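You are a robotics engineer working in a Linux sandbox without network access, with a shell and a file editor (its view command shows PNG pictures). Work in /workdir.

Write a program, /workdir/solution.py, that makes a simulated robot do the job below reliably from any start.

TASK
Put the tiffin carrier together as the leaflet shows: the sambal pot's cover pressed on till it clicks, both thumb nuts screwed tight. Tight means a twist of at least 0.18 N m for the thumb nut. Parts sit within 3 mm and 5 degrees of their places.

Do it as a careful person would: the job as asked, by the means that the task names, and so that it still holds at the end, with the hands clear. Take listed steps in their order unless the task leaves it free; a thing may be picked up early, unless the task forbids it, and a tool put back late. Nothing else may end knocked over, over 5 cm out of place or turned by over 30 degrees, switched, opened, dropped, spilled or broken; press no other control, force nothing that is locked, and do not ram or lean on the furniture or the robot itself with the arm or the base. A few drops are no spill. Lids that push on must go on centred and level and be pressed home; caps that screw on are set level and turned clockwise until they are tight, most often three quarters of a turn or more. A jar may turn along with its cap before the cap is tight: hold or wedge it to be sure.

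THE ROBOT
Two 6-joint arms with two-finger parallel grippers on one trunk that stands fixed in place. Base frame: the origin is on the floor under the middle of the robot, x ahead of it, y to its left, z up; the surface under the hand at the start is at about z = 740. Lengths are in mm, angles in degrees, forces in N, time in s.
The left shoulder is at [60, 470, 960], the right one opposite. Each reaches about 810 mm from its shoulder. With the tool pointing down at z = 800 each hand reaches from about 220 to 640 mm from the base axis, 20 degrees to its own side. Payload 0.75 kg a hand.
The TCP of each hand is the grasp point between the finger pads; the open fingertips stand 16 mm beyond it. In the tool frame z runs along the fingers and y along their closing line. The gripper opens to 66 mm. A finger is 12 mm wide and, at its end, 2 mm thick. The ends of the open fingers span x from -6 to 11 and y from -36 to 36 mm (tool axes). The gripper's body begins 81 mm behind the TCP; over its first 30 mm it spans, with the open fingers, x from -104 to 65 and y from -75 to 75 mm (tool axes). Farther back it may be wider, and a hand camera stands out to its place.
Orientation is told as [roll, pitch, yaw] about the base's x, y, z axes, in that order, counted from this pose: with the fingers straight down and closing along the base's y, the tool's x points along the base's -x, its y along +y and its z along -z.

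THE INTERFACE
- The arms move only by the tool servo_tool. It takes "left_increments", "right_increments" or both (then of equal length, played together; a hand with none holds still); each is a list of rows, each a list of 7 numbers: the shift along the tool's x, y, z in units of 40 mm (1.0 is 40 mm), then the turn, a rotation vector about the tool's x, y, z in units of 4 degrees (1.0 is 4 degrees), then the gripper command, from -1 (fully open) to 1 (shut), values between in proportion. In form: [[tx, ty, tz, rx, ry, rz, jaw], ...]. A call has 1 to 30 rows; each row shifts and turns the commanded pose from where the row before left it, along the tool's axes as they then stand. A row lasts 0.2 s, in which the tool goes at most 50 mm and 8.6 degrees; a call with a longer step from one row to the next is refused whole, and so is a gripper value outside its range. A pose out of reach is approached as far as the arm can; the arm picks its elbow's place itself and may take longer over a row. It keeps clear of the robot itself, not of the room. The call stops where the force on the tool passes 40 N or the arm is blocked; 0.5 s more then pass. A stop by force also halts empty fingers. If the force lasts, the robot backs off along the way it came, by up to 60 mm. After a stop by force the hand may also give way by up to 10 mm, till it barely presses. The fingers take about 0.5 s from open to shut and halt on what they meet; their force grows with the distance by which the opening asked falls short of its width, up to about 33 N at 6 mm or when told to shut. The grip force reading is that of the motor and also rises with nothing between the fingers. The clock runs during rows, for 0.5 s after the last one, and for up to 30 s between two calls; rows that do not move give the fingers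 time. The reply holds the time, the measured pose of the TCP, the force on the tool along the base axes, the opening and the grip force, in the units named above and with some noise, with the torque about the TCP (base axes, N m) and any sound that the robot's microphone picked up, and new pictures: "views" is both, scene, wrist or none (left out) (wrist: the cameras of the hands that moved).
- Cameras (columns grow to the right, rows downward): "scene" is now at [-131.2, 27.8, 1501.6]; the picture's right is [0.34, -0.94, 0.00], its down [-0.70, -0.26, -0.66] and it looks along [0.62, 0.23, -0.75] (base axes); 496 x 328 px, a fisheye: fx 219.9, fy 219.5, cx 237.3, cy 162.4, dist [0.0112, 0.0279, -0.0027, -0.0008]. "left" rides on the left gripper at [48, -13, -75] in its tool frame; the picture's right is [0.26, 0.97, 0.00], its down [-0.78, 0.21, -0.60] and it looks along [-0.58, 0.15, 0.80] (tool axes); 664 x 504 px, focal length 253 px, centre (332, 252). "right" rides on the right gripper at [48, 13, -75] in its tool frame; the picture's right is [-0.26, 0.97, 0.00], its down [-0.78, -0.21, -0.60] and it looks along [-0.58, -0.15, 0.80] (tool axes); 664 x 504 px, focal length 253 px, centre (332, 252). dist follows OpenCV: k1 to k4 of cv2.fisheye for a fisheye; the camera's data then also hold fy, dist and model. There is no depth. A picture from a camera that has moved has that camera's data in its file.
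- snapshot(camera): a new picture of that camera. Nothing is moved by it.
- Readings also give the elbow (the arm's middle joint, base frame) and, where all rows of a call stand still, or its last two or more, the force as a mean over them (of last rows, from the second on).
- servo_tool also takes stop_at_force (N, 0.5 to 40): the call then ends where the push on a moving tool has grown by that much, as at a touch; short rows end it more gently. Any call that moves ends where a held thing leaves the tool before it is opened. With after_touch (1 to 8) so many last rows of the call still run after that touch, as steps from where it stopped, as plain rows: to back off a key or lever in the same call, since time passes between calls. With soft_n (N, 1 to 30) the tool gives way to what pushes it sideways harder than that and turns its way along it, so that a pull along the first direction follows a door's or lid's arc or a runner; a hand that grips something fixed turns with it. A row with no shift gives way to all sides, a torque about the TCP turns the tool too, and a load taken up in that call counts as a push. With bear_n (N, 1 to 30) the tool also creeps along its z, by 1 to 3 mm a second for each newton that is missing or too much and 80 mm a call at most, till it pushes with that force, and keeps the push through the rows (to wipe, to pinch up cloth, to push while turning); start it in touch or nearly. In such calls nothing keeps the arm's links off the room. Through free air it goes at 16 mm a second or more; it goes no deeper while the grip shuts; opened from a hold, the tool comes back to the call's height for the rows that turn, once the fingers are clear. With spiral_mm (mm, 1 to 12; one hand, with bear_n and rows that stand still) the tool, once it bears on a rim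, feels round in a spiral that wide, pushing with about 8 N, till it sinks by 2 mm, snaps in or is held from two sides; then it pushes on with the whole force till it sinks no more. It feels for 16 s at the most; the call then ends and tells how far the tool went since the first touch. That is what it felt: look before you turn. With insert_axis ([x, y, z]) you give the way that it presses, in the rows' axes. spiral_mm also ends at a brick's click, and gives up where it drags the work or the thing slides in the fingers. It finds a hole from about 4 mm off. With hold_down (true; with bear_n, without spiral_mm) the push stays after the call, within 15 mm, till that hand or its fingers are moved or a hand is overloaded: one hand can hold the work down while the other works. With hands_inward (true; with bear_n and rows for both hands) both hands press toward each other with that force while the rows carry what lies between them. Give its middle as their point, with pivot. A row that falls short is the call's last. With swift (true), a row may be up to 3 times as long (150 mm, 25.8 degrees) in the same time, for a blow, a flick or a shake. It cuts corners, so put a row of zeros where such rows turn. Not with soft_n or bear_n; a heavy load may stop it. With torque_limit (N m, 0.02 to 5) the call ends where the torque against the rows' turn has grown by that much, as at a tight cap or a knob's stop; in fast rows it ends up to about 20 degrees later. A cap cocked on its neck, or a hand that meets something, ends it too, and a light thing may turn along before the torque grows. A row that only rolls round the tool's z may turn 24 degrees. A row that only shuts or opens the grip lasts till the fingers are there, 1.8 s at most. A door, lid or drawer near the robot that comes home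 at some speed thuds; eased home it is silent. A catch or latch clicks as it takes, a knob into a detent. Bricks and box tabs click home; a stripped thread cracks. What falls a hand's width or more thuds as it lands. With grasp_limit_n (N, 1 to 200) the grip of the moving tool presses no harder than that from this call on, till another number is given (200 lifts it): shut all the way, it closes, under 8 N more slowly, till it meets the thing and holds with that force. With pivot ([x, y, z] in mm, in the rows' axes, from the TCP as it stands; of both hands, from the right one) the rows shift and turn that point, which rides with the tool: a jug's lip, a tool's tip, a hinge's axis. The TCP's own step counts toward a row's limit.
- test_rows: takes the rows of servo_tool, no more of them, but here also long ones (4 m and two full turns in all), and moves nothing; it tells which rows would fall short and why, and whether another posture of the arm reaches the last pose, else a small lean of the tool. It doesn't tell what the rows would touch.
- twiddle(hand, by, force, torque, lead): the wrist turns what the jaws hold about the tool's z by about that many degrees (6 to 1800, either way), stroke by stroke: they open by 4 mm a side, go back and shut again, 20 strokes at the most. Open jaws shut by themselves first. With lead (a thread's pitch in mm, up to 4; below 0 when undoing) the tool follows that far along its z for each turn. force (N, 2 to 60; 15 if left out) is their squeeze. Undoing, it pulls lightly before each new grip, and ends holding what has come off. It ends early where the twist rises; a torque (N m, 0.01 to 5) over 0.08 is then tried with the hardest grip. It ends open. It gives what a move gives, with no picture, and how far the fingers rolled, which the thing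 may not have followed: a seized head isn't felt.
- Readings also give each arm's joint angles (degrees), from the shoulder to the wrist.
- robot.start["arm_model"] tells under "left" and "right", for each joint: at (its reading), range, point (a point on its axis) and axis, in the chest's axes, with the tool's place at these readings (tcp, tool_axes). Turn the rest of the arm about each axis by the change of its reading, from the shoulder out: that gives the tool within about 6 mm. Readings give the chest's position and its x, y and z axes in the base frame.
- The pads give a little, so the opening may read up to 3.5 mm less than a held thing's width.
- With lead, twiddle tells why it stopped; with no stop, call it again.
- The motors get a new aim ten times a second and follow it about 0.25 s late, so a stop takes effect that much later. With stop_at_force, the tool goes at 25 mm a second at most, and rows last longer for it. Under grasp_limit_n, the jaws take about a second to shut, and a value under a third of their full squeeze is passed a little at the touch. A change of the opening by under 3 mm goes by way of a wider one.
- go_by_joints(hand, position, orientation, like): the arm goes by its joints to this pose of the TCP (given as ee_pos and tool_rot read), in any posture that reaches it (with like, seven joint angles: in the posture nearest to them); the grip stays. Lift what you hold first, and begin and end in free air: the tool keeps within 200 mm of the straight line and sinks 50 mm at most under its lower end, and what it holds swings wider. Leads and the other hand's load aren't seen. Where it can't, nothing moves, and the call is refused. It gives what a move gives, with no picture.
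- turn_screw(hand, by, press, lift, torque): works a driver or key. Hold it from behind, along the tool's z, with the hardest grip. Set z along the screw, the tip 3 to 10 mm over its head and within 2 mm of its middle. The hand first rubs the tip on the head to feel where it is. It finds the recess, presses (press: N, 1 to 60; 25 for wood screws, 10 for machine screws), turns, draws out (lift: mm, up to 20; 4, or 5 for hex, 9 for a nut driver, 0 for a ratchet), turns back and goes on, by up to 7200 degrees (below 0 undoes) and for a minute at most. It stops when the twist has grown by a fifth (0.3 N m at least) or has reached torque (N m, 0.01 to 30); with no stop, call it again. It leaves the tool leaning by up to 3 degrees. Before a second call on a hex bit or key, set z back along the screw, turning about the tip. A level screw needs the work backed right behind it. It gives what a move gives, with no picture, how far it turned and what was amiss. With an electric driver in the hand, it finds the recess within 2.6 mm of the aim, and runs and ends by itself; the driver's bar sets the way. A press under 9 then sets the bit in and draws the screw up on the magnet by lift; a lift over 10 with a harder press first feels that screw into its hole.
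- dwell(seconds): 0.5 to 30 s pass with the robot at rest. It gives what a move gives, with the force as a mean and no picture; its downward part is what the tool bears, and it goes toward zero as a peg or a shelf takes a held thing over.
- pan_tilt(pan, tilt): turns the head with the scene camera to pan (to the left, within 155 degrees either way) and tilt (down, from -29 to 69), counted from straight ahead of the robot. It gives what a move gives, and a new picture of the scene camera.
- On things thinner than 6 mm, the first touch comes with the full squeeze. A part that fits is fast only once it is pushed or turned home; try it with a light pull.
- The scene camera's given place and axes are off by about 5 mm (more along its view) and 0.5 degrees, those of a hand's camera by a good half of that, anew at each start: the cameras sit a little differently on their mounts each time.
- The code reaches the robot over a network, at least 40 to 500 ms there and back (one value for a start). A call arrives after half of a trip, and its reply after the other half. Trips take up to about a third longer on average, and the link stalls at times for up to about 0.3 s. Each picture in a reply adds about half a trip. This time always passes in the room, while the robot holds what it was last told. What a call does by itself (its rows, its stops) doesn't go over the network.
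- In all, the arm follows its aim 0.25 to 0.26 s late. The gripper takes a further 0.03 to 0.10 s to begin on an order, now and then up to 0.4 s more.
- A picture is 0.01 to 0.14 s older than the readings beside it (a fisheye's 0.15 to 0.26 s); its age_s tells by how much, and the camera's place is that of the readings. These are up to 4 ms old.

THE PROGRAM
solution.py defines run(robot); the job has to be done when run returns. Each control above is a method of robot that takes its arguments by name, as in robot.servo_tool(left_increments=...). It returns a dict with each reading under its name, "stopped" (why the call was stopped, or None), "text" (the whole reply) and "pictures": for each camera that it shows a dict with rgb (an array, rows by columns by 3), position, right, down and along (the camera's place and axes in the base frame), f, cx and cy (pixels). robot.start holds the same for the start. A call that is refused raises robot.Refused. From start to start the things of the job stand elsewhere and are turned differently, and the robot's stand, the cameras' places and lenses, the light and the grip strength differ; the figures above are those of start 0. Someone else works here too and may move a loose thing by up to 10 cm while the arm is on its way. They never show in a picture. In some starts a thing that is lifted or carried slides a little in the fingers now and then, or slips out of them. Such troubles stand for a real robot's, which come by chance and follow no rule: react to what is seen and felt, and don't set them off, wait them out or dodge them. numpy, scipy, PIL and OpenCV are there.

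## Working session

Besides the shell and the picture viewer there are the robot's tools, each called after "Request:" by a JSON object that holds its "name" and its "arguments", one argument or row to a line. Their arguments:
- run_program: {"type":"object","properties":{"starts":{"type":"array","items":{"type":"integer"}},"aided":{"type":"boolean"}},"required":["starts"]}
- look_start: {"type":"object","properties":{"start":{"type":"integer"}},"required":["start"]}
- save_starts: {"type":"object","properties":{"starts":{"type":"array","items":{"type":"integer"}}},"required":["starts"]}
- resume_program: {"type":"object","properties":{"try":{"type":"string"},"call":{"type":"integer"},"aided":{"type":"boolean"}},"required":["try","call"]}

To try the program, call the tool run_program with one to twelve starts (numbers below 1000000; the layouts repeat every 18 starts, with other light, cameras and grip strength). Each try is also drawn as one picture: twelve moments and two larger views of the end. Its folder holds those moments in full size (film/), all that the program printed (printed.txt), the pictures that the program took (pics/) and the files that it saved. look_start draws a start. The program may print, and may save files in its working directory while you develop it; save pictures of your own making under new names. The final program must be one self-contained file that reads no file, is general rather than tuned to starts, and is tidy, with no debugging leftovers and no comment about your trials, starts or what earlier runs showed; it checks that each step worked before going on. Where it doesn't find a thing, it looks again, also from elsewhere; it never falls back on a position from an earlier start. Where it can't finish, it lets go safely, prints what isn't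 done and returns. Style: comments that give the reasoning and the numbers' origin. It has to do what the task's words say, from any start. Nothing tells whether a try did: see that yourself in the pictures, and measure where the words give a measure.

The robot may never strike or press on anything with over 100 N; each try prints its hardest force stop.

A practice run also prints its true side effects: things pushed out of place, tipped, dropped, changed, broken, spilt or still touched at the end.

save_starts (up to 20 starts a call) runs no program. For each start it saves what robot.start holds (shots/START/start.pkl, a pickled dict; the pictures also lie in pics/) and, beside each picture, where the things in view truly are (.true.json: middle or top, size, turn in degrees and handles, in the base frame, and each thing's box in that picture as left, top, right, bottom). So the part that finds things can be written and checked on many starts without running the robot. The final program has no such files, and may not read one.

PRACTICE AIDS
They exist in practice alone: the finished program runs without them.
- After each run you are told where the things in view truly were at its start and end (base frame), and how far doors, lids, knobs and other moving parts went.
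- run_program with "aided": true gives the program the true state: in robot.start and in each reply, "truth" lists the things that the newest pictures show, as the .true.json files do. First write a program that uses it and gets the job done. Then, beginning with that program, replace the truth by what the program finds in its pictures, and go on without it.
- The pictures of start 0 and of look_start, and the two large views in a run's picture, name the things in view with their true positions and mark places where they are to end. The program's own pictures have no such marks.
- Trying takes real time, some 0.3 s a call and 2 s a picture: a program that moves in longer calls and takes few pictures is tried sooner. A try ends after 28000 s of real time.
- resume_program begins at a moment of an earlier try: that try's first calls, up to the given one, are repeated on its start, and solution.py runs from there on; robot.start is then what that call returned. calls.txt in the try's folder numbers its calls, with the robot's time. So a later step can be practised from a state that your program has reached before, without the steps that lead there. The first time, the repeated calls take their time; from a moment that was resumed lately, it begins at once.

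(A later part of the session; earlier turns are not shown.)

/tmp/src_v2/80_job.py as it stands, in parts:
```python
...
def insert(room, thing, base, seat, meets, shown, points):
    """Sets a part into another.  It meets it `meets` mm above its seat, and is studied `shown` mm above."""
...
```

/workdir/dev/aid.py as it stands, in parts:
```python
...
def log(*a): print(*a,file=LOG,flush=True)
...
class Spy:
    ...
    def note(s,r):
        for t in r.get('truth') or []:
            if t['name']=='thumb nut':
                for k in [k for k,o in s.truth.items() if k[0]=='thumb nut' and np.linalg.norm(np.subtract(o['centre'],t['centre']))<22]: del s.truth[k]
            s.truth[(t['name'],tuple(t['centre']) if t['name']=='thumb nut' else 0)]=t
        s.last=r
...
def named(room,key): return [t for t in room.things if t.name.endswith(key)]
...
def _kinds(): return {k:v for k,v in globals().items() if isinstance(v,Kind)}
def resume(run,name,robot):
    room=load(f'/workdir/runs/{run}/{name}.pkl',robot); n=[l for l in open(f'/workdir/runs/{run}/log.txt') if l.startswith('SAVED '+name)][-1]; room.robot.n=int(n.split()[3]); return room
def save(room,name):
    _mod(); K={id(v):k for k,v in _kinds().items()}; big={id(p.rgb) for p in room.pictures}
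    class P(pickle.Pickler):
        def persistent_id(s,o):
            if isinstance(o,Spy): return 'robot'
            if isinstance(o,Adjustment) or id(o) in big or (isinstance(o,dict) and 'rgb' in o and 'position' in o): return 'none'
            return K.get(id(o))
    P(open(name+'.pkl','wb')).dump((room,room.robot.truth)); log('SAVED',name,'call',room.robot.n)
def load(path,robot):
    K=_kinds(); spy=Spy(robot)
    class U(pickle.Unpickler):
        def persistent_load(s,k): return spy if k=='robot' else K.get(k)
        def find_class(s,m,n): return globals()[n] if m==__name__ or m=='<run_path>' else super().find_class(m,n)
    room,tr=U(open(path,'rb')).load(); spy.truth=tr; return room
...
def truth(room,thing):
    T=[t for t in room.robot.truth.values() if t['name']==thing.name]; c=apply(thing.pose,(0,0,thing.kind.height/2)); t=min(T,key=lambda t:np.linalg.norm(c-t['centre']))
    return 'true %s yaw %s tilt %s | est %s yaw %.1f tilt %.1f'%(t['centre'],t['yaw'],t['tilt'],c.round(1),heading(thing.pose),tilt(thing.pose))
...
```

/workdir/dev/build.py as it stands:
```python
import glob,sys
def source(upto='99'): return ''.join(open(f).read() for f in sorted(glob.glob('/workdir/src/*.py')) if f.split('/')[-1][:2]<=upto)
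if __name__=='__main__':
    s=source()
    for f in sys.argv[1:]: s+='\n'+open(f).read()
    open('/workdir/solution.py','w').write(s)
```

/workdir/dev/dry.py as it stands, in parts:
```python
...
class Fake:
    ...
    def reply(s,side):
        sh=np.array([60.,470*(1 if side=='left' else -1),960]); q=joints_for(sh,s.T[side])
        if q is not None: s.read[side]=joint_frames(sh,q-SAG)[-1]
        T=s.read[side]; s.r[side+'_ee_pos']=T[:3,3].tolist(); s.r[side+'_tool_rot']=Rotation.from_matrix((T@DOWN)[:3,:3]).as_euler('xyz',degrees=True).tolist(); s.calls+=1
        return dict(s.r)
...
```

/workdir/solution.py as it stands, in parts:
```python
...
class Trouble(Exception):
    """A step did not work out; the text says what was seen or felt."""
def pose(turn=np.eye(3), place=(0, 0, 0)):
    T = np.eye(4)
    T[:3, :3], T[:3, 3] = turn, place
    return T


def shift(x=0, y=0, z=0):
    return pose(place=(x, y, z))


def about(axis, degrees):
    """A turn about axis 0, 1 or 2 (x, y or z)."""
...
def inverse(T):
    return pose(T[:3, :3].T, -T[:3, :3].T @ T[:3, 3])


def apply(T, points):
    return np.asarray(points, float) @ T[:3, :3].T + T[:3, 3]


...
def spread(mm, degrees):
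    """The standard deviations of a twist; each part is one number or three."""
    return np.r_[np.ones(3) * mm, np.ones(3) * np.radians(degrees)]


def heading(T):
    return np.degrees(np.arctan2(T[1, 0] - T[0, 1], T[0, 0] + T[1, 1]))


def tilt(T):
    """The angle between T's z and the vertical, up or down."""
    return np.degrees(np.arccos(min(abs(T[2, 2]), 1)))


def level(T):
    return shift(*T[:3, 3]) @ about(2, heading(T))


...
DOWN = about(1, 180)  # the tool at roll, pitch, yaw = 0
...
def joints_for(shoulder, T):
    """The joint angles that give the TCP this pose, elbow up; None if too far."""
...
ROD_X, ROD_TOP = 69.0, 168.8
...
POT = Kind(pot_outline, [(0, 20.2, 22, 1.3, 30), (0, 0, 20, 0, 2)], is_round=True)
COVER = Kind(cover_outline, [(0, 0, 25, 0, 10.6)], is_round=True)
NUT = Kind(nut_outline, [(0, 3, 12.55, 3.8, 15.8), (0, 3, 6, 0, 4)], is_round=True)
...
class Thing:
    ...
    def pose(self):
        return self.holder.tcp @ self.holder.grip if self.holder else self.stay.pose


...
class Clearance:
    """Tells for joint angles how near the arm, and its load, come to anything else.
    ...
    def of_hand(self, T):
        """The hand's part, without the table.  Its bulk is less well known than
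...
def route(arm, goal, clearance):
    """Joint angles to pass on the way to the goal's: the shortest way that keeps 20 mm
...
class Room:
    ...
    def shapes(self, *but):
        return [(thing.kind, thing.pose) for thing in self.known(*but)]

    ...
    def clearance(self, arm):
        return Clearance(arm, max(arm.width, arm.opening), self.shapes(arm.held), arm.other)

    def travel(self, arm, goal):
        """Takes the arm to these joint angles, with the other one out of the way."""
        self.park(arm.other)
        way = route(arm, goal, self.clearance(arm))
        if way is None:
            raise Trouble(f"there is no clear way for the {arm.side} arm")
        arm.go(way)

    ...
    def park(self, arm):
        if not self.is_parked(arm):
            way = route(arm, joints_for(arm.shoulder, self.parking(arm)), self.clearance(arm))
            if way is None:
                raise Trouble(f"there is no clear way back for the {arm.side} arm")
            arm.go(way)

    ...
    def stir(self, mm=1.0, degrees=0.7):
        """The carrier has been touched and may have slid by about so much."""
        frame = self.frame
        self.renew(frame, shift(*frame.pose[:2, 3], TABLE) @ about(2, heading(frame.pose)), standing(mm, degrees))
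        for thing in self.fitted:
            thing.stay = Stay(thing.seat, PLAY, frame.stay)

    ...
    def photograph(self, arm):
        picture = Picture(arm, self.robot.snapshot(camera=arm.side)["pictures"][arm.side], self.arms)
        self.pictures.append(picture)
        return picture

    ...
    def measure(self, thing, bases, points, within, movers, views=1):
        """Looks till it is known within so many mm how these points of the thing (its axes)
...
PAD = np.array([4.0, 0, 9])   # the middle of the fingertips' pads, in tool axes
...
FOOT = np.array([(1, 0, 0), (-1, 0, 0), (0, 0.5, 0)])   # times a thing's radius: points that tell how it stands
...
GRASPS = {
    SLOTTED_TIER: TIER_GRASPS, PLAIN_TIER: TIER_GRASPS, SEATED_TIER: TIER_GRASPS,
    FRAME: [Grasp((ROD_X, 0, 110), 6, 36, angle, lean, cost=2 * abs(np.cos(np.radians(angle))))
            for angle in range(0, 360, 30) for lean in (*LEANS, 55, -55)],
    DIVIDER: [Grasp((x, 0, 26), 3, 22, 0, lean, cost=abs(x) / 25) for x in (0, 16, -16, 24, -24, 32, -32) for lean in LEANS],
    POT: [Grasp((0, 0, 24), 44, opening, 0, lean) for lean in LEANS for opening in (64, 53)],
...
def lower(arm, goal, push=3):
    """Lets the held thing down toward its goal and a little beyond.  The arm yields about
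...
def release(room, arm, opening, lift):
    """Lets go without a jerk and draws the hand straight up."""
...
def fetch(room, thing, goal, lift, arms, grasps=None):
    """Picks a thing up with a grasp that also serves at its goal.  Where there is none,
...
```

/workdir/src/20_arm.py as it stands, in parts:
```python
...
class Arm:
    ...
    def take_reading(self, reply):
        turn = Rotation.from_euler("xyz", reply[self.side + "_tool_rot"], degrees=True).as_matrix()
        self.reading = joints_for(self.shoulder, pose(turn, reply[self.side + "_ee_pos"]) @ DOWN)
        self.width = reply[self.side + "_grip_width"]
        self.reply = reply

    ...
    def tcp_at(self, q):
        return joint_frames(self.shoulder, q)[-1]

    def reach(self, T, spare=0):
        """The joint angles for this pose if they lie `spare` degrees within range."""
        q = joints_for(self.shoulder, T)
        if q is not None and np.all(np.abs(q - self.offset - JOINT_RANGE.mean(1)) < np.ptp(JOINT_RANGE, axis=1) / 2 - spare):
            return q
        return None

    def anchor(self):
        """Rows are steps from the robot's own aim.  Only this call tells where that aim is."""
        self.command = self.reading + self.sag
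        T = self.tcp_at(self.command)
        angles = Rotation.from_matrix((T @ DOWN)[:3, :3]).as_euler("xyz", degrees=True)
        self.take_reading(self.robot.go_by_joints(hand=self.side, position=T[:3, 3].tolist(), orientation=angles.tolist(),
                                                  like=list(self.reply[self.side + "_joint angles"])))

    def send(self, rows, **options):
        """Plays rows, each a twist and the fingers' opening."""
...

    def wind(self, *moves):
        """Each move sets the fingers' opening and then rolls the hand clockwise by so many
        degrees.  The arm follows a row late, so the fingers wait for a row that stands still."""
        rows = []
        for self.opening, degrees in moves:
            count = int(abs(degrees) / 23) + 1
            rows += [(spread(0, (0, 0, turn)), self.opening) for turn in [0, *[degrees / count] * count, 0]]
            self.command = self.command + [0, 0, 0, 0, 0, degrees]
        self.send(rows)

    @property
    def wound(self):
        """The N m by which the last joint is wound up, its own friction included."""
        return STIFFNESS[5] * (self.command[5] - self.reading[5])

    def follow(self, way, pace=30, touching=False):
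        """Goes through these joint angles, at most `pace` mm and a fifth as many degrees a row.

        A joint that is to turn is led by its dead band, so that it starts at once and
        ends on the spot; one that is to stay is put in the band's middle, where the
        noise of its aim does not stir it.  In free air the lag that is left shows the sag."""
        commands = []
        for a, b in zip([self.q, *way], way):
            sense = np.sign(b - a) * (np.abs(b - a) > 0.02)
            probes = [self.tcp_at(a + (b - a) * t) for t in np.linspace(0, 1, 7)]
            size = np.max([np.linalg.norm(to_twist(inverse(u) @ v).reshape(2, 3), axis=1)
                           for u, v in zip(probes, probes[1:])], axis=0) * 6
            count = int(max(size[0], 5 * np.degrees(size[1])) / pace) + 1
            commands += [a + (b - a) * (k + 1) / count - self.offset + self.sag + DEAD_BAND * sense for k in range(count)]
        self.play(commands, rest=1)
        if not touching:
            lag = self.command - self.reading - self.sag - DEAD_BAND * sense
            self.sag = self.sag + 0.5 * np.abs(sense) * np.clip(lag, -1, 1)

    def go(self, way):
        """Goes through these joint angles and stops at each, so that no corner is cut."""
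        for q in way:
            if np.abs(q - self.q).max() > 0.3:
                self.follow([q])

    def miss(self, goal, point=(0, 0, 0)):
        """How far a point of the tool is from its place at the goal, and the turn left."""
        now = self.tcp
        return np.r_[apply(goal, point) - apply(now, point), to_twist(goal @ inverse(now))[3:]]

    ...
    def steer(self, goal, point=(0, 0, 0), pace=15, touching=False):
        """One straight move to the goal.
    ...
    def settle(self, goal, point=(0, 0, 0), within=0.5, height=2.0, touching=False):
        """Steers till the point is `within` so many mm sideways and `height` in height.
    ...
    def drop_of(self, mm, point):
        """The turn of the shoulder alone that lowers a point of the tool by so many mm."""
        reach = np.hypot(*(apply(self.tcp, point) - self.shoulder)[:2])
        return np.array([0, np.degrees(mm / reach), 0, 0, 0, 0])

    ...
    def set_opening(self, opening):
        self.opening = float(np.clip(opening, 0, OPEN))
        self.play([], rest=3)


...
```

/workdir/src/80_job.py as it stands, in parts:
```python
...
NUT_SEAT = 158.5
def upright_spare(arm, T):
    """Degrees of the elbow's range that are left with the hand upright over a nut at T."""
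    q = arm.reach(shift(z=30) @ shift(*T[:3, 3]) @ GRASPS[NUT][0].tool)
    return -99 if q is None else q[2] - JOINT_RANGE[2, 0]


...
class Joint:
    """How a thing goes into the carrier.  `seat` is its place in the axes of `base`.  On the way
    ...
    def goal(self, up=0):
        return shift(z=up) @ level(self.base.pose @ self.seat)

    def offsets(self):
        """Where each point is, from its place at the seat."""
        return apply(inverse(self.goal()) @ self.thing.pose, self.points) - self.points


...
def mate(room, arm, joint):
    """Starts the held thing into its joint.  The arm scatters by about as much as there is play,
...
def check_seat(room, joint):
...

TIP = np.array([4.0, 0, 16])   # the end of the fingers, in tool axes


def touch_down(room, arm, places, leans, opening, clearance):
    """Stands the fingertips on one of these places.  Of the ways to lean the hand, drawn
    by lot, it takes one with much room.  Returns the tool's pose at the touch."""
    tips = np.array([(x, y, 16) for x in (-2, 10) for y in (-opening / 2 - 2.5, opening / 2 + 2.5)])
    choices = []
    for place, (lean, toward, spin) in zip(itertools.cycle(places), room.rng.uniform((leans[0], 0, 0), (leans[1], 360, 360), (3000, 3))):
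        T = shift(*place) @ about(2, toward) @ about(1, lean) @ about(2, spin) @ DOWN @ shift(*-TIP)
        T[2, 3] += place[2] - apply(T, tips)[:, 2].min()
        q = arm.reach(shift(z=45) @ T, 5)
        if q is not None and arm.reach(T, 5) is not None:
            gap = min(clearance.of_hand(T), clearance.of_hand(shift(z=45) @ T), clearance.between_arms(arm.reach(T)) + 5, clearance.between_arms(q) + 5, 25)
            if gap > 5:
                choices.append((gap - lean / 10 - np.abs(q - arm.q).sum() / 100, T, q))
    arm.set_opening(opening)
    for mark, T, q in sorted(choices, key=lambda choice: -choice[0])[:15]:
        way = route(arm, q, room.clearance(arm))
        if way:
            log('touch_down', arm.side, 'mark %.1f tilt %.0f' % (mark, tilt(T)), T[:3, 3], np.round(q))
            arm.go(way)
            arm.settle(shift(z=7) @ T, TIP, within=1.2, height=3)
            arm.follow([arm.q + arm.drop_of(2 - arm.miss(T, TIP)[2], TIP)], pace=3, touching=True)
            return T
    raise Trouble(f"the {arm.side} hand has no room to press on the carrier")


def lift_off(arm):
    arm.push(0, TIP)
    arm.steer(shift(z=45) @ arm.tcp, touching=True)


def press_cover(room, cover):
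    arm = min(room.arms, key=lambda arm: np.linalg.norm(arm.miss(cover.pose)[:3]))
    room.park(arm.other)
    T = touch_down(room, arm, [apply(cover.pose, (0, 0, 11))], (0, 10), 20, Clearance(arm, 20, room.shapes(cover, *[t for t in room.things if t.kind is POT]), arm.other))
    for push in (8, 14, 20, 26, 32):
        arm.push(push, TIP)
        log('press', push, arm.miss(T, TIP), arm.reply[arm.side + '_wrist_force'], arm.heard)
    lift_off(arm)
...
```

```bash
cd /workdir; cat dev/h.py; cat dev/dry.py; cat dev/probe7.py; ls runs/016_start2 | head -30; ls runs/016_start2/pics | head; cat /tmp/dryA.txt | tail -3; ps aux | grep python | head
```

```text
"""dev harness"""
import sys,pickle,time,glob,os; sys.path.insert(0,'/workdir/dev')
import build; exec(build.source(os.environ.get('UPTO','99')))
log=print; keep=record=lambda *a:None
from mont import mont,plot
np.set_printoptions(precision=2, suppress=True, linewidth=170)
KINDS={'tiffin frame':FRAME,'green tiffin tier':SLOTTED_TIER,'yellow tiffin tier':PLAIN_TIER,'pink tiffin tier':SEATED_TIER,'tier divider':DIVIDER,'sambal pot':POT,'sambal pot cover':COVER,'tiffin lid':LID,'tiffin handle':HANDLE,'thumb nut':NUT,'black tier tray':TIER_TRAY,'black lid tray':LID_TRAY,'tiffin leaflet':LEAFLET}
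def truepose(t):
    n=t['name']; y=t['yaw']+(90 if n in('tier divider','black tier tray','black lid tray','tiffin leaflet') else 0)
    T=shift(*t['centre'][:2],t['centre'][2]-t['size'][2]/2 if t['tilt'] else t['foot_top_z'][0])@about(2,y)
    return T@shift(-96.5) if n=='tiffin leaflet' else T
class FakeRobot:
    def __init__(s,start): s.start=start
def loadsurvey(run):
    L=pickle.load(open(f'/workdir/runs/{run}/log.pkl','rb')); R=FakeRobot(L['start']); arms=[Arm(R,s) for s in('left','right')]; pics=[]; truth={}
    for s in L['shots']:
        a=arms[s['side']=='right']; a.width=s['width']; pics.append(Picture(a,s['pic'],[]))
        for t in s['truth']: truth[(t['name'],tuple(np.round(np.array(t['centre'])/20)))]=t
    return arms,pics,list(truth.values())
def overlay(pic,items,others=(),size=400,pad=10,full=False,flip=True):
    U=[]
    for kind,T in items:
        e,_=pic.edges_of(kind,T,others); U.append(pic.project(apply(inverse(pic.camera)@T,e[:,:3])))
    u=np.vstack(U)
    if full or len(u)<3: lo,hi=np.array([0,0]),pic.arm.size
    else: lo=np.maximum(u.min(0).astype(int)-pad,0); hi=np.minimum(u.max(0).astype(int)+pad,pic.arm.size)
    S=size/(hi-lo).max(); im=cv2.resize((255*(pic.rgb[lo[1]:hi[1],lo[0]:hi[0]]/255.)**.7).astype(np.uint8),None,fx=S,fy=S,interpolation=cv2.INTER_CUBIC)
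    for x in (u-lo+.5)*S-.5: cv2.circle(im,tuple(int(v) for v in np.round(x*16)),14,(255,0,255),-1,cv2.LINE_AA,4)
    return im[::-1,::-1] if flip else im
def loadroom(run,name='room.pkl'):
    D=pickle.load(open(f'/workdir/runs/{run}/{name}','rb')); room=Room(FakeRobot(D['start']))
    for a,(o,m) in zip(room.arms,D['cal']): a.offset,a.mount=o,m
    for n,T in D['things']:
        th=Thing(n,KINDS[n]); th.stay=Stay(T,spread(1,1)); room.things.append(th)
    for p in D['pics']:
        a=room.arms[p['side']=='right']; o=a.other; a.width=p['width'] if p['tag']!='hand' else 66; o.width=p['width']; o.reading=p['screens'][0][1]
        P=Picture.__new__(Picture); View.__init__(P,a,p['reading'],room.arms); P.rgb=p['rgb']; P.sightings=[]; P.slip=p['slip']; P.tag=p['tag']; P.shelve(); room.pictures.append(P)
    return room
def named(room,key): return [t for t in room.things if t.name.endswith(key)]
def crop(pic,th,size=400,pad=8,dots=True):
    u=pic.project(apply(inverse(pic.camera)@th.pose,th.kind.points))
    lo=np.maximum(u.min(0).astype(int)-pad,0); hi=np.minimum(u.max(0).astype(int)+pad,pic.arm.size)
    S=size/(hi-lo).max(); im=cv2.resize((255*(pic.rgb[lo[1]:hi[1],lo[0]:hi[0]]/255.)**.6).astype(np.uint8),None,fx=S,fy=S,interpolation=cv2.INTER_CUBIC)
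    if dots:
        e,_=pic.edges_of(th.kind,th.pose,[]); u=pic.project(apply(inverse(pic.camera)@th.pose,e[:,:3]))
        for x in (u-lo+.5)*S-.5: cv2.circle(im,tuple(int(v) for v in np.round(x*16)),16,(0,255,255),-1,cv2.LINE_AA,4)
    return im[::-1,::-1]
def wire(im,pic,T,body,S=1,col=(0,255,255)):
    for c in body.corners:
        P=apply(inverse(pic.camera)@T,c)
        for i in range(8):
            for b in (1,2,4):
                if not i&b:
                    L=P[i]+(P[i|b]-P[i])*np.linspace(0,1,12)[:,None]; L=L[L[:,2]>5]
                    if len(L)>1: cv2.polylines(im,[np.round(((pic.project(L)+.5)*S-.5)*16).astype(np.int32)],False,col,1,cv2.LINE_AA,4)
"""dry.py probe layouts : kinematic dry run, perfect arm, synthetic sightings"""
import sys,os,pickle,time; sys.path.insert(0,'/workdir/dev')
os.environ['OPENBLAS_NUM_THREADS']='1'
import build
os.makedirs('/tmp/dry%d'%os.getpid(),exist_ok=True); os.chdir('/tmp/dry%d'%os.getpid())
exec(build.source()+open('/workdir/dev/aid.py').read()+open('/workdir/'+sys.argv[1]).read())
LAY=pickle.load(open('/tmp/layouts.pkl','rb'))
class Fake:
    class Refused(Exception): pass
    def __init__(s,start):
        s.start=start; s.r={k:v for k,v in start.items() if k!='pictures'}; s.r.update(stopped=None,text='',truth=[]); s.T={}; s.rows=0; s.calls=0
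        for side in('left','right'): s.T[side]=pose(Rotation.from_euler('xyz',start[side+'_tool_rot'],degrees=True).as_matrix(),start[side+'_ee_pos'])@DOWN
        s.mount={k:inverse(s.T[k])@camera_pose(start['pictures'][k]) for k in s.T}; s.read=dict(s.T)
    def reply(s,side):
        sh=np.array([60.,470*(1 if side=='left' else -1),960]); q=joints_for(sh,s.T[side])
        if q is not None: s.read[side]=joint_frames(sh,q-SAG)[-1]
        T=s.read[side]; s.r[side+'_ee_pos']=T[:3,3].tolist(); s.r[side+'_tool_rot']=Rotation.from_matrix((T@DOWN)[:3,:3]).as_euler('xyz',degrees=True).tolist(); s.calls+=1
        return dict(s.r)
    def servo_tool(s,**k):
        side='left' if 'left_increments' in k else 'right'
        for r in k[side+'_increments']:
            assert np.linalg.norm(r[:3])<=1.25 and (np.linalg.norm(r[3:6])<=2.15 or (np.abs(r[:5]).max()<1e-6 and abs(r[5])<=6)),r
            s.T[side]=s.T[side]@from_twist(np.array(r[:6])*spread(40,4)); s.rows+=1
        s.r[side+'_grip_width']=max((1-r[6])*33,WIDTH[0] if r[6]>.99 else 0)
        return s.reply(side)
    def go_by_joints(s,hand,position,orientation,like=None):
        s.T[hand]=pose(Rotation.from_euler('xyz',orientation,degrees=True).as_matrix(),position)@DOWN; return s.reply(hand)
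    def twiddle(s,hand,**k): return dict(s.reply(hand),stopped='twist')
    def snapshot(s,camera):
        C=s.read[camera]@s.mount[camera]; return dict(text='',pictures={camera:dict(rgb=np.zeros((4,4,3),np.uint8),position=C[:3,3],right=C[:3,0],down=C[:3,1],along=C[:3,2])})
DEAD_BAND*=0; WIDTH=[0]
_pick=pick
def pick(room,arm,thing,grasp): WIDTH[0]=grasp.width; return _pick(room,arm,thing,grasp)
def best_sighting(picture,kind,guess,doubt,others,rng):
    s=Sighting.__new__(Sighting); t=Thing('',kind); t.stay=Stay(guess,spread(1,1)); s.weights=picture.foresee(t,others); s.target=np.zeros(6); s.pose=guess; s.seen=inverse(picture.camera)@guess
    s.match=s.merit=s.share=float(s.weights.any()); s.misfit=s.stay=None; return s
keep=record=save=lambda *a:None
truth=lambda *a:''
def truth_start(robot):
    room=Room(Spy(robot))
    for a in room.arms: a.anchor()
    for t in LAY[st]:
        th=Thing(t['name'],KINDS[t['name']]); th.stay=Stay(truepose(t),spread(.5,.5)); room.things.append(th)
    for a in room.arms: room.park(a)
    return room
CALIBRATION_DOUBT=CALIBRATION_DOUBT/15
for st in map(int,sys.argv[2].split(',')):
    LOG=open(f'/tmp/dry_{st}.txt','w'); t=time.time(); R=Fake(pickle.load(open(f'/workdir/shots/{st}/start.pkl','rb'))); run(R); L=open(f'/tmp/dry_{st}.txt').read().split('\n')
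    print(st,'%.0fs'%(time.time()-t),R.calls,'calls',[l for l in L if l.startswith(('site','aside'))],[l.strip()[:110] for l in L if 'Error' in l or 'Trouble:' in l or ', in run' in l],flush=True)
import traceback
def run(robot):
  try:
    room=truth_start(robot)
    N=lambda k:named(room,k)[0]; O=[(0,0,0)]
    frame=N('frame'); place_frame(room,frame)
    fit(room,on_rods(N('green tiffin tier'),frame,4,43.5))
    fit(room,Joint(N('divider'),N('green tiffin tier'),shift(z=4.3)@about(2,90),[(50,0,0),(-50,0,0)],31,55,.6))
    fit(room,on_rods(N('yellow tiffin tier'),frame,50,43.5))
    fit(room,on_rods(N('pink tiffin tier'),frame,96,43.5))
    fit(room,Joint(N('pot'),N('pink tiffin tier'),shift(z=5.5),O,6.6,40,.6))
    fit(room,Joint(N('cover'),N('pot'),shift(z=23.5),O,6.5,25,.3))
    press_cover(room,N('cover'))
    fit(room,on_rods(N('lid'),frame,141.5,7))
    fit(room,on_rods(N('handle'),frame,153.5,0))
    for nut,x in pairing(room,frame.pose,named(room,'nut'),(69,-69))[1]: screw(room,nut,N('lid'),x)
  except Exception: log(traceback.format_exc())
calls.txt
cover.pkl
film
film.png
handle.pkl
log.txt
look014.jpg
look015.jpg
look016.jpg
look017.jpg
look018.jpg
look019.jpg
look020.jpg
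look021.jpg
look022.jpg
look023.jpg
look024.jpg
look025.jpg
look026.jpg
look027.jpg
look028.jpg
look029.jpg
look030.jpg
look031.jpg
look032.jpg
look033.jpg
look034.jpg
look035.jpg
look036.jpg
look037.jpg
000_left.json
000_left.png
000_right.json
000_right.png
000_scene.json
000_scene.png
007_left.json
007_left.png
010_left.json
010_left.png
10 148s 303 calls ["site [380.  20. 740.] 45.0 ['sambal pot']", 'aside sambal pot [280.  90. 740.] left', 'aside thumb nut [280. -75. 740.] right'] ['File "<string>", line 1780, in run', 'Trouble: there is no clear way for the right arm']
11 162s 582 calls ["site [330.   0. 740.] 35.0 ['sambal pot cover']", 'aside sambal pot cover [ 490. -210.  744.] right', 'aside sambal pot [505. 300. 744.] left', 'aside thumb nut [ 385. -210.  744.] right'] []
12 164s 567 calls ['site [330.   0. 740.] 35.0 []', 'aside sambal pot [ 460. -255.  744.] right', 'aside thumb nut [ 505. -330.  744.] right', 'aside thumb nut [445. 195. 744.] left'] []
agent     5506  0.0  0.0   4320  2620 ?        S    12:19   0:00 grep python
```

View /workdir/start0/pics/000_scene.png

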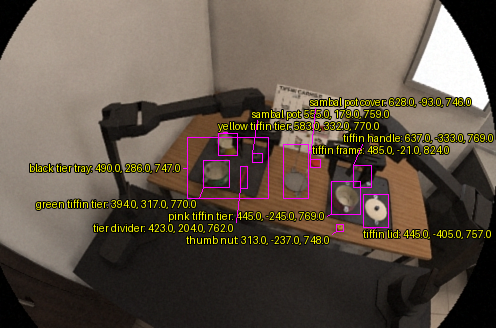

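```bash
cd /workdir; pkill -f dry.py; cp -r src /tmp/src_v3; python3 - <<'EOF'
import re
p='src/20_arm.py'; s=open(p).read()
a=s.index('    def wind(self'); b=s.index('    def follow(self')
s=s[:a]+'''    def wind(self, *moves):
        """Each move sets the fingers' opening and then sends the last joint to an angle; a
        greater one is clockwise.  The arm follows a row late, so the fingers wait for a row
        that stands still."""
        rows = []
        for self.opening, angle in moves:
            degrees = angle - self.command[5]
            count = int(abs(degrees) / 23) + 1
            rows += [(spread(0, (0, 0, turn)), self.opening) for turn in [0, *[degrees / count] * count, 0]]
            self.command = np.r_[self.command[:5], angle]
        self.send(rows)

    @property
    def twist(self):
        """The N m with which the last joint turns clockwise, its own friction included."""
        return -self.tcp_at(self.reading)[:3, 2] @ self.reply[self.side + "_ft_torque"]

'''+s[b:]
open(p,'w').write(s)
p='src/80_job.py'; s=open(p).read()
a=s.index('TIP = np.array'); 
s=s[:a]+'''TIP = np.array([4.0, 0, 16])   # the end of the fingers, in tool axes
STAND_OFF = shift(z=-45)       # from here a hand goes in along its fingers


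def reach_in(room, arm, tools, opening, clearance):
    """Brings the hand before one of these poses, where it has much room, and returns that pose."""
    choices = []
    for T in tools:
        ends = [arm.reach(T @ STAND_OFF, 4), arm.reach(T, 4)]
        if ends[0] is not None and ends[1] is not None:
            near, far = clearance.of_hand(T), min(*map(clearance.between_arms, ends), clearance.of_hand(T @ STAND_OFF))
            if near > 3 and far > 3:
                choices.append((2 * min(near, 8) + min(far, 25) - np.abs(ends[0] - arm.q).sum() / 100, T, ends[0]))
    arm.set_opening(opening)
    for mark, T, q in sorted(choices, key=lambda choice: -choice[0])[:15]:
        way = route(arm, q, room.clearance(arm))
        if way:
            log('reach_in', arm.side, 'mark %.1f tilt %.0f' % (mark, tilt(T)), T[:3, 3], np.round(q), len(choices))
            arm.go(way)
            return T
    raise Trouble(f"the {arm.side} hand has no room at the carrier")


def press_cover(room, cover):
    arm = min(room.arms, key=lambda arm: np.linalg.norm(arm.miss(cover.pose)[:3]))
    room.park(arm.other)
    tools = [level(cover.pose) @ shift(z=COVER.height) @ about(2, angle) @ DOWN @ shift(*-TIP) for angle in range(0, 360, 15)]
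    T = reach_in(room, arm, tools, 20, Clearance(arm, 20, room.shapes(cover, *[t for t in room.things if t.kind is POT]), arm.other))
    arm.settle(shift(z=7) @ T, TIP, within=1.2, height=3)
    arm.follow([arm.q + arm.drop_of(2 - arm.miss(T, TIP)[2], TIP)], pace=3, touching=True)
    for push in (8, 14, 20, 26, 32):
        arm.push(push, TIP)
        log('press', push, arm.miss(T, TIP), arm.reply[arm.side + '_wrist_force'], arm.heard)
    arm.push(0, TIP)
    arm.steer(T @ STAND_OFF, touching=True)


SWING = 40               # degrees to each side of the line across the handle, which the fingers then clear
GENTLE, LOOSE = 23, 33   # openings that turn a free nut of 25 mm, and that pass round it
NUT_AXIS = np.array([0, 0, 16.0])


def round_nut(arm, frame, x, tips):
    """The pose of a hand upright over the rod at x, closing across the handle, its fingertips at this height."""
    tools = [level(frame.pose) @ shift(x, 0, tips) @ about(2, angle) @ DOWN @ shift(*-NUT_AXIS) for angle in (0, 180)]
    return min(tools, key=lambda T: abs(joints_for(arm.shoulder, T)[5]))


def hold_rod(room, arm, x):
    """Takes hold of the rod at x from outside, between two tiers' eyes, so that the carrier
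    cannot turn along with the other rod's nut.  Returns the hand's pose."""
    outward = level(room.frame.pose) @ about(2, 90 - 90 * np.sign(x))
    tools = [outward @ shift(ROD_X, 0, z) @ about(2, side) @ about(1, lean) @ about(2, flip) @ DOWN @ shift(*-PAD)
             for z, side, lean, flip in itertools.product((68, 114), range(-45, 46, 15), range(40, 81, 10), (0, 180))]
    T = reach_in(room, arm, tools, 24, Clearance(arm, 24, room.shapes(), arm.other, np.linspace(-SWING, SWING, 5)))
    arm.settle(T @ shift(z=-22), PAD, within=1.5, height=3)
    arm.steer(T, PAD, touching=True)
    arm.settle(T, PAD, within=1.2, height=3, touching=True)
    arm.set_opening(0)
    log('   rod', arm.width, arm.miss(T, PAD) * [1, 1, 1, 57, 57, 57])
    if not 1.5 < arm.width < 9:
        raise Trouble(f"the fingers closed to {arm.width:.0f} mm on a rod")
    return T


def start_nut(room, nut, lid, x, strokes):
    frame = room.frame
    joint = Joint(nut, frame, shift(x, 0, ROD_TOP - 4.4), [(0, 0, 0)], 4.4, 24, 0.4)
    arms = [arm for arm in room.arms if upright_spare(arm, joint.goal()) > 2]
    arm, grasp, _ = fetch(room, nut, joint.goal(), 30, arms, GRASPS[NUT][:2])
    joint.seat = joint.seat @ about(2, heading(inverse(joint.goal()) @ round_nut(arm, frame, x, 0) @ DOWN))
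    mate(room, arm, joint)
    lower(arm, joint.goal())
    log('   NUT at', joint.offsets().ravel(), np.round(arm.q), truth(room, nut))
    release(room, arm, LOOSE, 0)
    nut.seat = joint.seat
    room.fitted.append(nut)
    room.stir()
    room.measure(nut, [lid], joint.points, 0.8, [arm.other])
    room.park(arm.other)
    tool = round_nut(arm, frame, x, ROD_TOP - 3.4)
    arm.settle(tool, NUT_AXIS, within=0.6, height=2, touching=True)
    log('   centred', arm.miss(tool, NUT_AXIS) * [1, 1, 1, 57, 57, 57], truth(room, nut))
    middle = arm.reading[5]
    for stroke in range(strokes):
        arm.wind((LOOSE, middle - SWING), (GENTLE, middle + SWING))
        log('   stroke', stroke, 'twist %.3f' % arm.twist, arm.width, arm.reply[arm.side + '_finger_force'], arm.miss(tool, NUT_AXIS)[:3])
    arm.wind((LOOSE, middle))
    arm.steer(tool @ STAND_OFF, touching=True)
    joint.seat = shift(x, 0, NUT_SEAT + 1.5)
    check_seat(room, joint)


def at_nut(room, x):
    """Puts one hand round the nut at x and the other on the other rod."""
    arm = max(room.arms, key=lambda arm: arm.sign * apply(room.frame.pose, (x, 0, 0))[1] - arm.sign * room.frame.pose[1, 3])
    tool = round_nut(arm, room.frame, x, NUT_SEAT + 5.5)
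    arm.set_opening(40)
    room.travel(arm, arm.reach(tool @ STAND_OFF))
    arm.settle(tool @ shift(z=-20), NUT_AXIS, within=1.2, height=3)
    arm.steer(tool, NUT_AXIS, touching=True)
    arm.settle(tool, NUT_AXIS, within=0.6, height=1.5, touching=True)
    return arm, tool, hold_rod(room, arm.other, -x)


def leave_nut(room, arm, tool, hold):
    arm.other.set_opening(24)
    arm.other.steer(hold @ STAND_OFF, touching=True)
    room.park(arm.other)
    arm.steer(tool @ STAND_OFF, touching=True)
    room.stir(2, 2)
'''
open(p,'w').write(s)
EOF
cat > dev/probe6.py <<'EOF'
import traceback
def run(robot):
  try:
    room=resume('016_start2','nut0',robot); room.robot.note(robot.start)
    N=lambda k:named(room,k)[0]; frame=room.frame; L,A=room.arms; lid=N('lid'); nut,nut2=sorted(named(room,'nut'),key=lambda t:-t.pose[2,3])
    for a in room.arms: a.heard=[]; a.take_reading(robot.start)
    L.opening=0; A.opening=23
    A.anchor(); L.anchor(); A.wind((33,A.command[5]-40)); L.steer(shift(z=45)@L.tcp,touching=True); room.park(L); L.set_opening(66); A.steer(shift(z=45)@A.tcp,touching=True)
    x=69*np.sign(apply(inverse(frame.pose),nut.pose[:3,3])[0])
    check_seat(room,Joint(nut,frame,shift(x,0,NUT_SEAT),[(0,0,0)],4.4,24,.4))
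    def state(*arms):
        for a in arms: room.photograph(a)
        log('  ',*[ '%s %s %s %s |'%(t['name'][-6:],t['centre'],t['yaw'],t['tilt']) for t in room.robot.truth.values() if t['name'][-5:] in('n lid','andle','frame') or (t['name'][-3:]=='nut' and t['centre'][2]>890)],A.heard,L.heard)
    start_nut(room,nut2,lid,-x,20); save(room,'both')
    for xx,top in ((-x,.42),(x,.42),(-x,.42),(x,.9)):
        arm,tool,hold=at_nut(room,xx); state(arm,arm.other); mid=arm.reading[5]
        for stroke in range(14):
            try:
                arm.wind((33,mid-40),(0,mid-40)); row=[]
                for ang in np.arange(-35,41,5):
                    arm.wind((0,mid+ang)); row.append((arm.reading[5]-mid,arm.twist))
                    if arm.twist>top: break
            except Trouble as e: log(e)
            log('x',xx,arm.side,'stroke',stroke,' '.join('%.0f:%.2f'%r for r in row),arm.width,arm.reply[arm.side+'_finger_force'],arm.miss(tool,NUT_AXIS)[:3],arm.other.reply[arm.other.side+'_wrist_force'])
            done=row and row[-1][1]>top
            arm.wind((0,arm.reading[5]-.36),(33,arm.reading[5])); state(arm)
            if done: break
        arm.wind((33,mid)); leave_nut(room,arm,tool,hold); room.measure(lid,[],FOOT*60,1.5,room.arms)
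    for a in room.arms: room.park(a)
  except Exception: log(traceback.format_exc())
EOF
python3 dev/build.py dev/aid.py dev/probe6.py; python3 -c "import ast;ast.parse(open('solution.py').read())"; grep -n "site\|SAVED" runs/016_start2/log.txt; tail -5 runs/016_start2/calls.txt | cut -c1-200
```

```text
16:site [330. -10. 740.] -25.000000000000004 ['pink tiffin tier']
376:SAVED pot call 356
434:SAVED cover call 402
556:SAVED handle call 497
635:SAVED nut0 call 568
611 1095.8 s servo_tool
612 1100.4 s servo_tool
613 1100.6 s snapshot
614 1104.3 s servo_tool
615 1108.5 s servo_tool
```

Request:
{"name": "resume_program", "arguments": {
  "try": "016_start2",
  "call": 606,
  "aided": true
}}

```text
start 2: the program ran to its end; ended at 1360 s after 122 calls; force stops 0; side effects: none; picture: runs/018_start2/film.png
truly, at the start (base frame, mm): tiffin frame middle [496.0, 44.0, 824.0], turned -92.0 degrees; green tiffin tier middle [391.0, 407.0, 769.0], turned -90.0 degrees; yellow tiffin tier middle [555.0, 368.0, 769.0], turned 167.0 degrees; pink tiffin tier middle [332.0, 46.0, 765.0], turned 120.0 degrees; tier divider middle [394.0, 267.0, 762.0], turned -90.0 degrees; sambal pot middle [341.0, 218.0, 759.0], turned 177.0 degrees; tiffin lid middle [438.0, -351.0, 757.0], turned -179.0 degrees; tiffin handle middle [682.0, -347.0, 766.0], turned -86.0 degrees; sambal pot cover middle [608.0, -338.0, 750.0], turned -127.0 degrees; thumb nut middle [624.0, -39.0, 748.0], turned -26.0 degrees; thumb nut middle [361.0, -207.0, 752.0], turned 92.0 degrees; black tier tray middle [464.0, 347.0, 747.0], turned -90.0 degrees; black lid tray middle [492.0, -275.0, 745.0], turned -89.0 degrees
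truly, at the end (base frame, mm): tiffin frame middle [335.0, -18.0, 824.0], turned -24.0 degrees; green tiffin tier middle [334.0, -19.0, 770.0], turned 156.0 degrees; yellow tiffin tier middle [334.0, -19.0, 816.0], turned 156.0 degrees; pink tiffin tier middle [335.0, -18.0, 862.0], turned 155.0 degrees; tiffin lid middle [334.0, -18.0, 894.0], turned 156.0 degrees; tiffin handle middle [335.0, -18.0, 918.0], turned -24.0 degrees; thumb nut middle [272.0, 10.0, 907.0], turned 44.0 degrees; thumb nut middle [398.0, -46.0, 908.0], turned 115.0 degrees; black lid tray middle [492.0, -275.0, 745.0], turned -89.0 degrees; black tier tray middle [465.0, 347.0, 747.0], turned -90.0 degrees; tiffin leaflet middle [780.0, -4.0, 873.0], turned -86.0 degrees
```

```bash
cd /workdir; grep -v "^   look\|^   view" runs/018_start2/log.txt | cut -c1-260
```

```text
  measured blur 0.44 true [270.0, 10.0, 907.0] yaw 44.0 tilt 0 | est [270.3   9.1 907.4] yaw 155.9 tilt 2.1 true [333.0, -18.0, 824.0] yaw -24.0 tilt 0 | est [333.3 -18.3 824.1] yaw 156.1 tilt 0.4
SEAT thumb nut [-0.5  -0.01  0.85  0.79  1.91 -0.17] true [270.0, 10.0, 907.0] yaw 44.0 tilt 0 | est [270.3   9.1 907.4] yaw 155.9 tilt 2.1
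fetch thumb nut right [ 0.  0. 11.] 0.0
  measured blur 0.99 true [361.0, -207.0, 752.0] yaw 92.0 tilt 0 | est [ 359.5 -207.2  751.9] yaw -178.0 tilt 1.0
pick thumb nut right miss [-0.45  0.06 -1.24  0.12 -0.09  0.11] [  41.   30.   19.    2.   42. -143.]
   width 25.2 19.8
  measured blur 0.98 true [361.0, -206.0, 823.0] yaw 92.0 tilt 0 | est [ 359.5 -207.4  821. ] yaw -177.8 tilt 1.0
   settled [-0.38 -0.34 -3.02 -0.18  0.07  0.11]
   entered [-0.07 -0.94  2.43  0.21 -0.25  0.09]
   ARM [-0.32  0.89 -2.43]
  measured blur 0.59 true [397.0, -46.0, 915.0] yaw -114.0 tilt 0 | est [396.7 -46.4 914.9] yaw -24.2 tilt 0.6 true [333.0, -17.0, 894.0] yaw 157.0 tilt 0 | est [333.  -17.2 893.2] yaw -23.3 tilt 0.3
   SEEN [ 0.32 -0.99 -1.78]
   settled [ 0.    0.24 -0.13  0.01  0.07 -0.16]
   entered [ 1.13  0.3   5.6   0.27 -0.29 -0.09]
   ARM [-0.91 -0.73 -5.6 ]
  measured blur 0.58 true [397.0, -46.0, 912.0] yaw -114.0 tilt 0 | est [396.4 -46.7 912. ] yaw -24.1 tilt 0.5 true [333.0, -17.0, 894.0] yaw 156.0 tilt 0 | est [333.1 -17.6 893.2] yaw -23.7 tilt 0.2
   SEEN [-0.07 -0.89 -4.64]
   NUT at [-0.07 -0.89 -0.24] [ 52.  40. -36.  -1.  85.  76.] true [397.0, -46.0, 912.0] yaw -114.0 tilt 0 | est [396.4 -46.7 912. ] yaw -24.1 tilt 0.5
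  measured blur 0.50 true [397.0, -46.0, 912.0] yaw -114.0 tilt 0 | est [396.7 -46.8 912.1] yaw -24.0 tilt 0.1 true [333.0, -17.0, 894.0] yaw 156.0 tilt 0 | est [333.4 -17.9 893.2] yaw -23.7 tilt 0.2
   centred [-0.2   0.12 -1.36  0.13  0.08  0.02] true [397.0, -46.0, 912.0] yaw -114.0 tilt 0 | est [396.7 -46.8 912.1] yaw -24.0 tilt 0.1
   stroke 0 twist 0.107 25.2 7.8 [-0.78 -0.33 -1.54]
   stroke 1 twist 0.127 25.5 9.7 [-1.07 -0.35 -2.03]
   stroke 2 twist 0.152 25.0 5.4 [-0.66 -0.22 -1.73]
   stroke 3 twist 0.117 25.5 7.7 [-0.99  0.17 -1.94]
   stroke 4 twist 0.103 25.2 9.2 [-1.29 -0.13 -2.04]
   stroke 5 twist 0.132 24.7 6.9 [-0.46  0.4  -1.03]
   stroke 6 twist 0.108 25.5 8.2 [-0.87 -0.35 -2.23]
   stroke 7 twist 0.103 25.2 7.8 [-0.87 -0.35 -1.33]
   stroke 8 twist 0.141 25.0 7.6 [-1.09 -0.67 -1.73]
   stroke 9 twist 0.153 25.5 9.6 [-0.67 -0.45 -2.03]
   stroke 10 twist 0.115 24.7 7.0 [-0.89 -0.33 -2.04]
   stroke 11 twist 0.170 25.5 9.8 [-1.59 -0.07 -1.93]
   stroke 12 twist 0.110 25.5 7.8 [-1.09 -0.57 -2.23]
   stroke 13 twist 0.126 24.7 7.6 [-0.78 -0.23 -1.44]
   stroke 14 twist 0.097 25.5 9.6 [-1.07 -0.25 -1.73]
   stroke 15 twist 0.095 24.7 6.8 [-1.31 -0.05 -1.65]
   stroke 16 twist 0.155 25.5 7.8 [-0.89 -0.34 -3.24]
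   stroke 17 twist 0.156 25.5 7.8 [-0.9  -0.77 -2.93]
   stroke 18 twist 0.119 24.7 6.7 [-1.22 -1.1  -3.04]
   stroke 19 twist 0.116 25.5 8.3 [-0.99 -0.37 -2.14]
  measured blur 0.50 true [398.0, -46.0, 908.0] yaw 115.0 tilt 0 | est [397.1 -46.7 907.4] yaw 155.4 tilt 0.4 true [335.0, -18.0, 824.0] yaw -24.0 tilt 0 | est [334.1 -18.1 824.1] yaw 155.3 tilt 0.2
SEAT thumb nut [ 0.09 -0.4  -0.33 -0.32  0.18  0.09] true [398.0, -46.0, 908.0] yaw 115.0 tilt 0 | est [397.1 -46.7 907.4] yaw 155.4 tilt 0.4
SAVED both call 677
Traceback (most recent call last):
  File "solution.py", line 1798, in run
    arm,tool,hold=at_nut(room,xx); state(arm,arm.other); mid=arm.reading[5]
                  ~~~~~~^^^^^^^^^
  File "solution.py", line 1682, in at_nut
    return arm, tool, hold_rod(room, arm.other, -x)
                      ~~~~~~~~^^^^^^^^^^^^^^^^^^^^^
  File "solution.py", line 1634, in hold_rod
    T = reach_in(room, arm, tools, 24, Clearance(arm, 24, room.shapes(), arm.other, np.linspace(-SWING, SWING, 5)))
  File "solution.py", line 1600, in reach_in
    raise Trouble(f"the {arm.side} hand has no room at the carrier")
<run_path>.Trouble: the left hand has no room at the carrier
```

```bash
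cd /workdir; cat > dev/off.py <<'EOF'
"""offline loading of saved rooms"""
import sys,os; sys.path.insert(0,'/workdir/dev'); os.environ['OPENBLAS_NUM_THREADS']='1'
import build
os.makedirs('/tmp/off',exist_ok=True); os.chdir('/tmp/off')
exec(build.source()+open('/workdir/dev/aid.py').read())
log=print
class FR:
    start={}
def getroom(run,name):
    K=_kinds()
    class U(pickle.Unpickler):
        def persistent_load(s,k): return None if k=='robot' else K.get(k)
        def find_class(s,m,n): return globals()[n] if m in('__main__','<run_path>') else super().find_class(m,n)
    return U(open(f'/workdir/runs/{run}/{name}.pkl','rb')).load()[0]
EOF
cat > /tmp/t1.py <<'EOF'
exec(open('/workdir/dev/off.py').read())
room=getroom('018_start2','both')
for site in [shift(330,0,740)@about(2,a) for a in (-25,-35,-45,-60)]+[shift(350,0,740)@about(2,a) for a in (-15,-35,-45)]+[shift(380,20,740)@about(2,45)]:
  room.frame.stay.pose=site
  for t in room.fitted: t.stay.pose=site@t.seat
  for x in (69,-69):
    for arm in room.arms:
        tool=round_nut(arm,room.frame,x,NUT_SEAT+5.5) if upright_spare(arm,site@shift(x,0,ROD_TOP))>0 else None
        if tool is None: continue
        arm.reading=joints_for(arm.shoulder,tool)-arm.offset; arm.width=arm.opening=33; o=arm.other
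        cl=Clearance(o,24,room.shapes(),arm,np.linspace(-SWING,SWING,5))
        outward = level(room.frame.pose) @ about(2, 90 + 90 * np.sign(x)); R=[]; nr=0
        for z, side, lean, flip in itertools.product((68, 114), range(-75, 76, 15), range(30, 81, 10), (0, 180)):
            T=outward @ shift(ROD_X, 0, z) @ about(2, side) @ about(1, lean) @ about(2, flip) @ DOWN @ shift(*-PAD)
            e=[o.reach(T@STAND_OFF,4),o.reach(T,4)]
            if e[0] is None or e[1] is None: continue
            nr+=1; R.append((round(cl.of_hand(T),1),round(min(map(cl.between_arms,e)),1),round(cl.of_hand(T@STAND_OFF),1),z,side,lean,flip))
        R.sort(key=lambda r:-(2*min(r[0],8)+min(r[1],r[2],25)))
        print(site[:2,3],round(heading(site)),apply(site,(x,0,0))[:2].round(),arm.side,nr,sum(min(r[:3])>3 for r in R),[tuple(map(float,r)) for r in R[:2]])
EOF
python3 /tmp/t1.py
```

```text
[330.   0.] -25 [393. -29.] right 151 1 [(3.4, 40.0, 8.7, 114.0, -15.0, 40.0, 0.0), (2.5, 16.6, 10.5, 114.0, -15.0, 40.0, 180.0)]
[330.   0.] -25 [267.  29.] left 94 4 [(1.3, 40.0, 24.4, 114.0, -30.0, 80.0, 180.0), (2.5, 40.0, 21.5, 68.0, -30.0, 70.0, 180.0)]
[330.   0.] -25 [267.  29.] right 14 0 [(-4.0, 28.8, 12.4, 114.0, 75.0, 60.0, 0.0), (-4.3, 27.5, 12.5, 114.0, 75.0, 60.0, 180.0)]
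[330.   0.] -35 [387. -40.] right 165 0 [(2.3, 19.4, 9.9, 114.0, 0.0, 40.0, 180.0), (-2.1, 39.0, 18.2, 114.0, -75.0, 80.0, 180.0)]
[330.   0.] -35 [273.  40.] left 106 15 [(4.3, 40.0, 24.3, 114.0, -15.0, 80.0, 180.0), (3.2, 40.0, 25.3, 68.0, -30.0, 80.0, 180.0)]
[330.   0.] -35 [273.  40.] right 0 0 []
[330.   0.] -45 [379. -49.] right 172 1 [(-0.4, 40.0, 21.0, 114.0, -60.0, 70.0, 0.0), (-0.4, 19.1, 21.1, 114.0, -60.0, 70.0, 180.0)]
[330.   0.] -45 [281.  49.] left 115 28 [(7.2, 40.0, 24.5, 114.0, 0.0, 80.0, 180.0), (5.4, 40.0, 25.0, 68.0, -15.0, 80.0, 180.0)]
[330.   0.] -45 [281.  49.] right 0 0 []
[330.   0.] -60 [364. -60.] right 171 0 [(-0.3, 31.4, 24.1, 114.0, -60.0, 80.0, 180.0), (-0.0, 25.5, 20.9, 114.0, -45.0, 70.0, 180.0)]
[330.   0.] -60 [296.  60.] left 126 38 [(7.6, 40.0, 25.0, 68.0, 0.0, 80.0, 180.0), (7.2, 40.0, 24.5, 114.0, 0.0, 80.0, 180.0)]
[350.   0.] -15 [283.  18.] left 76 0 [(0.1, 40.0, 24.2, 114.0, -45.0, 80.0, 180.0), (-0.5, 40.0, 21.4, 68.0, -45.0, 70.0, 180.0)]
[350.   0.] -15 [283.  18.] right 20 0 [(-2.8, 40.0, 17.2, 114.0, 75.0, 80.0, 0.0), (-2.8, 18.4, 17.2, 114.0, 75.0, 80.0, 180.0)]
[350.   0.] -35 [407. -40.] right 164 2 [(2.7, 40.0, 9.9, 114.0, 0.0, 40.0, 0.0), (3.3, 40.0, 8.4, 114.0, 15.0, 40.0, 0.0)]
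[350.   0.] -35 [293.  40.] left 100 10 [(4.3, 40.0, 24.3, 114.0, -15.0, 80.0, 180.0), (3.2, 40.0, 25.3, 68.0, -30.0, 80.0, 180.0)]
[350.   0.] -35 [293.  40.] right 0 0 []
[350.   0.] -45 [399. -49.] right 171 2 [(-0.4, 40.0, 21.0, 114.0, -60.0, 70.0, 0.0), (-0.4, 19.1, 21.1, 114.0, -60.0, 70.0, 180.0)]
[350.   0.] -45 [301.  49.] left 105 23 [(5.1, 40.0, 25.0, 68.0, -15.0, 80.0, 180.0), (6.2, 40.0, 20.6, 114.0, 0.0, 70.0, 180.0)]
[380.  20.] 45 [429.  69.] left 170 3 [(-0.3, 31.4, 23.8, 114.0, 60.0, 80.0, 180.0), (3.8, 40.0, 13.6, 114.0, -15.0, 50.0, 0.0)]
[380.  20.] 45 [331. -29.] right 104 15 [(4.5, 40.0, 24.5, 114.0, 15.0, 80.0, 180.0), (3.9, 40.0, 20.8, 68.0, 15.0, 70.0, 180.0)]
```

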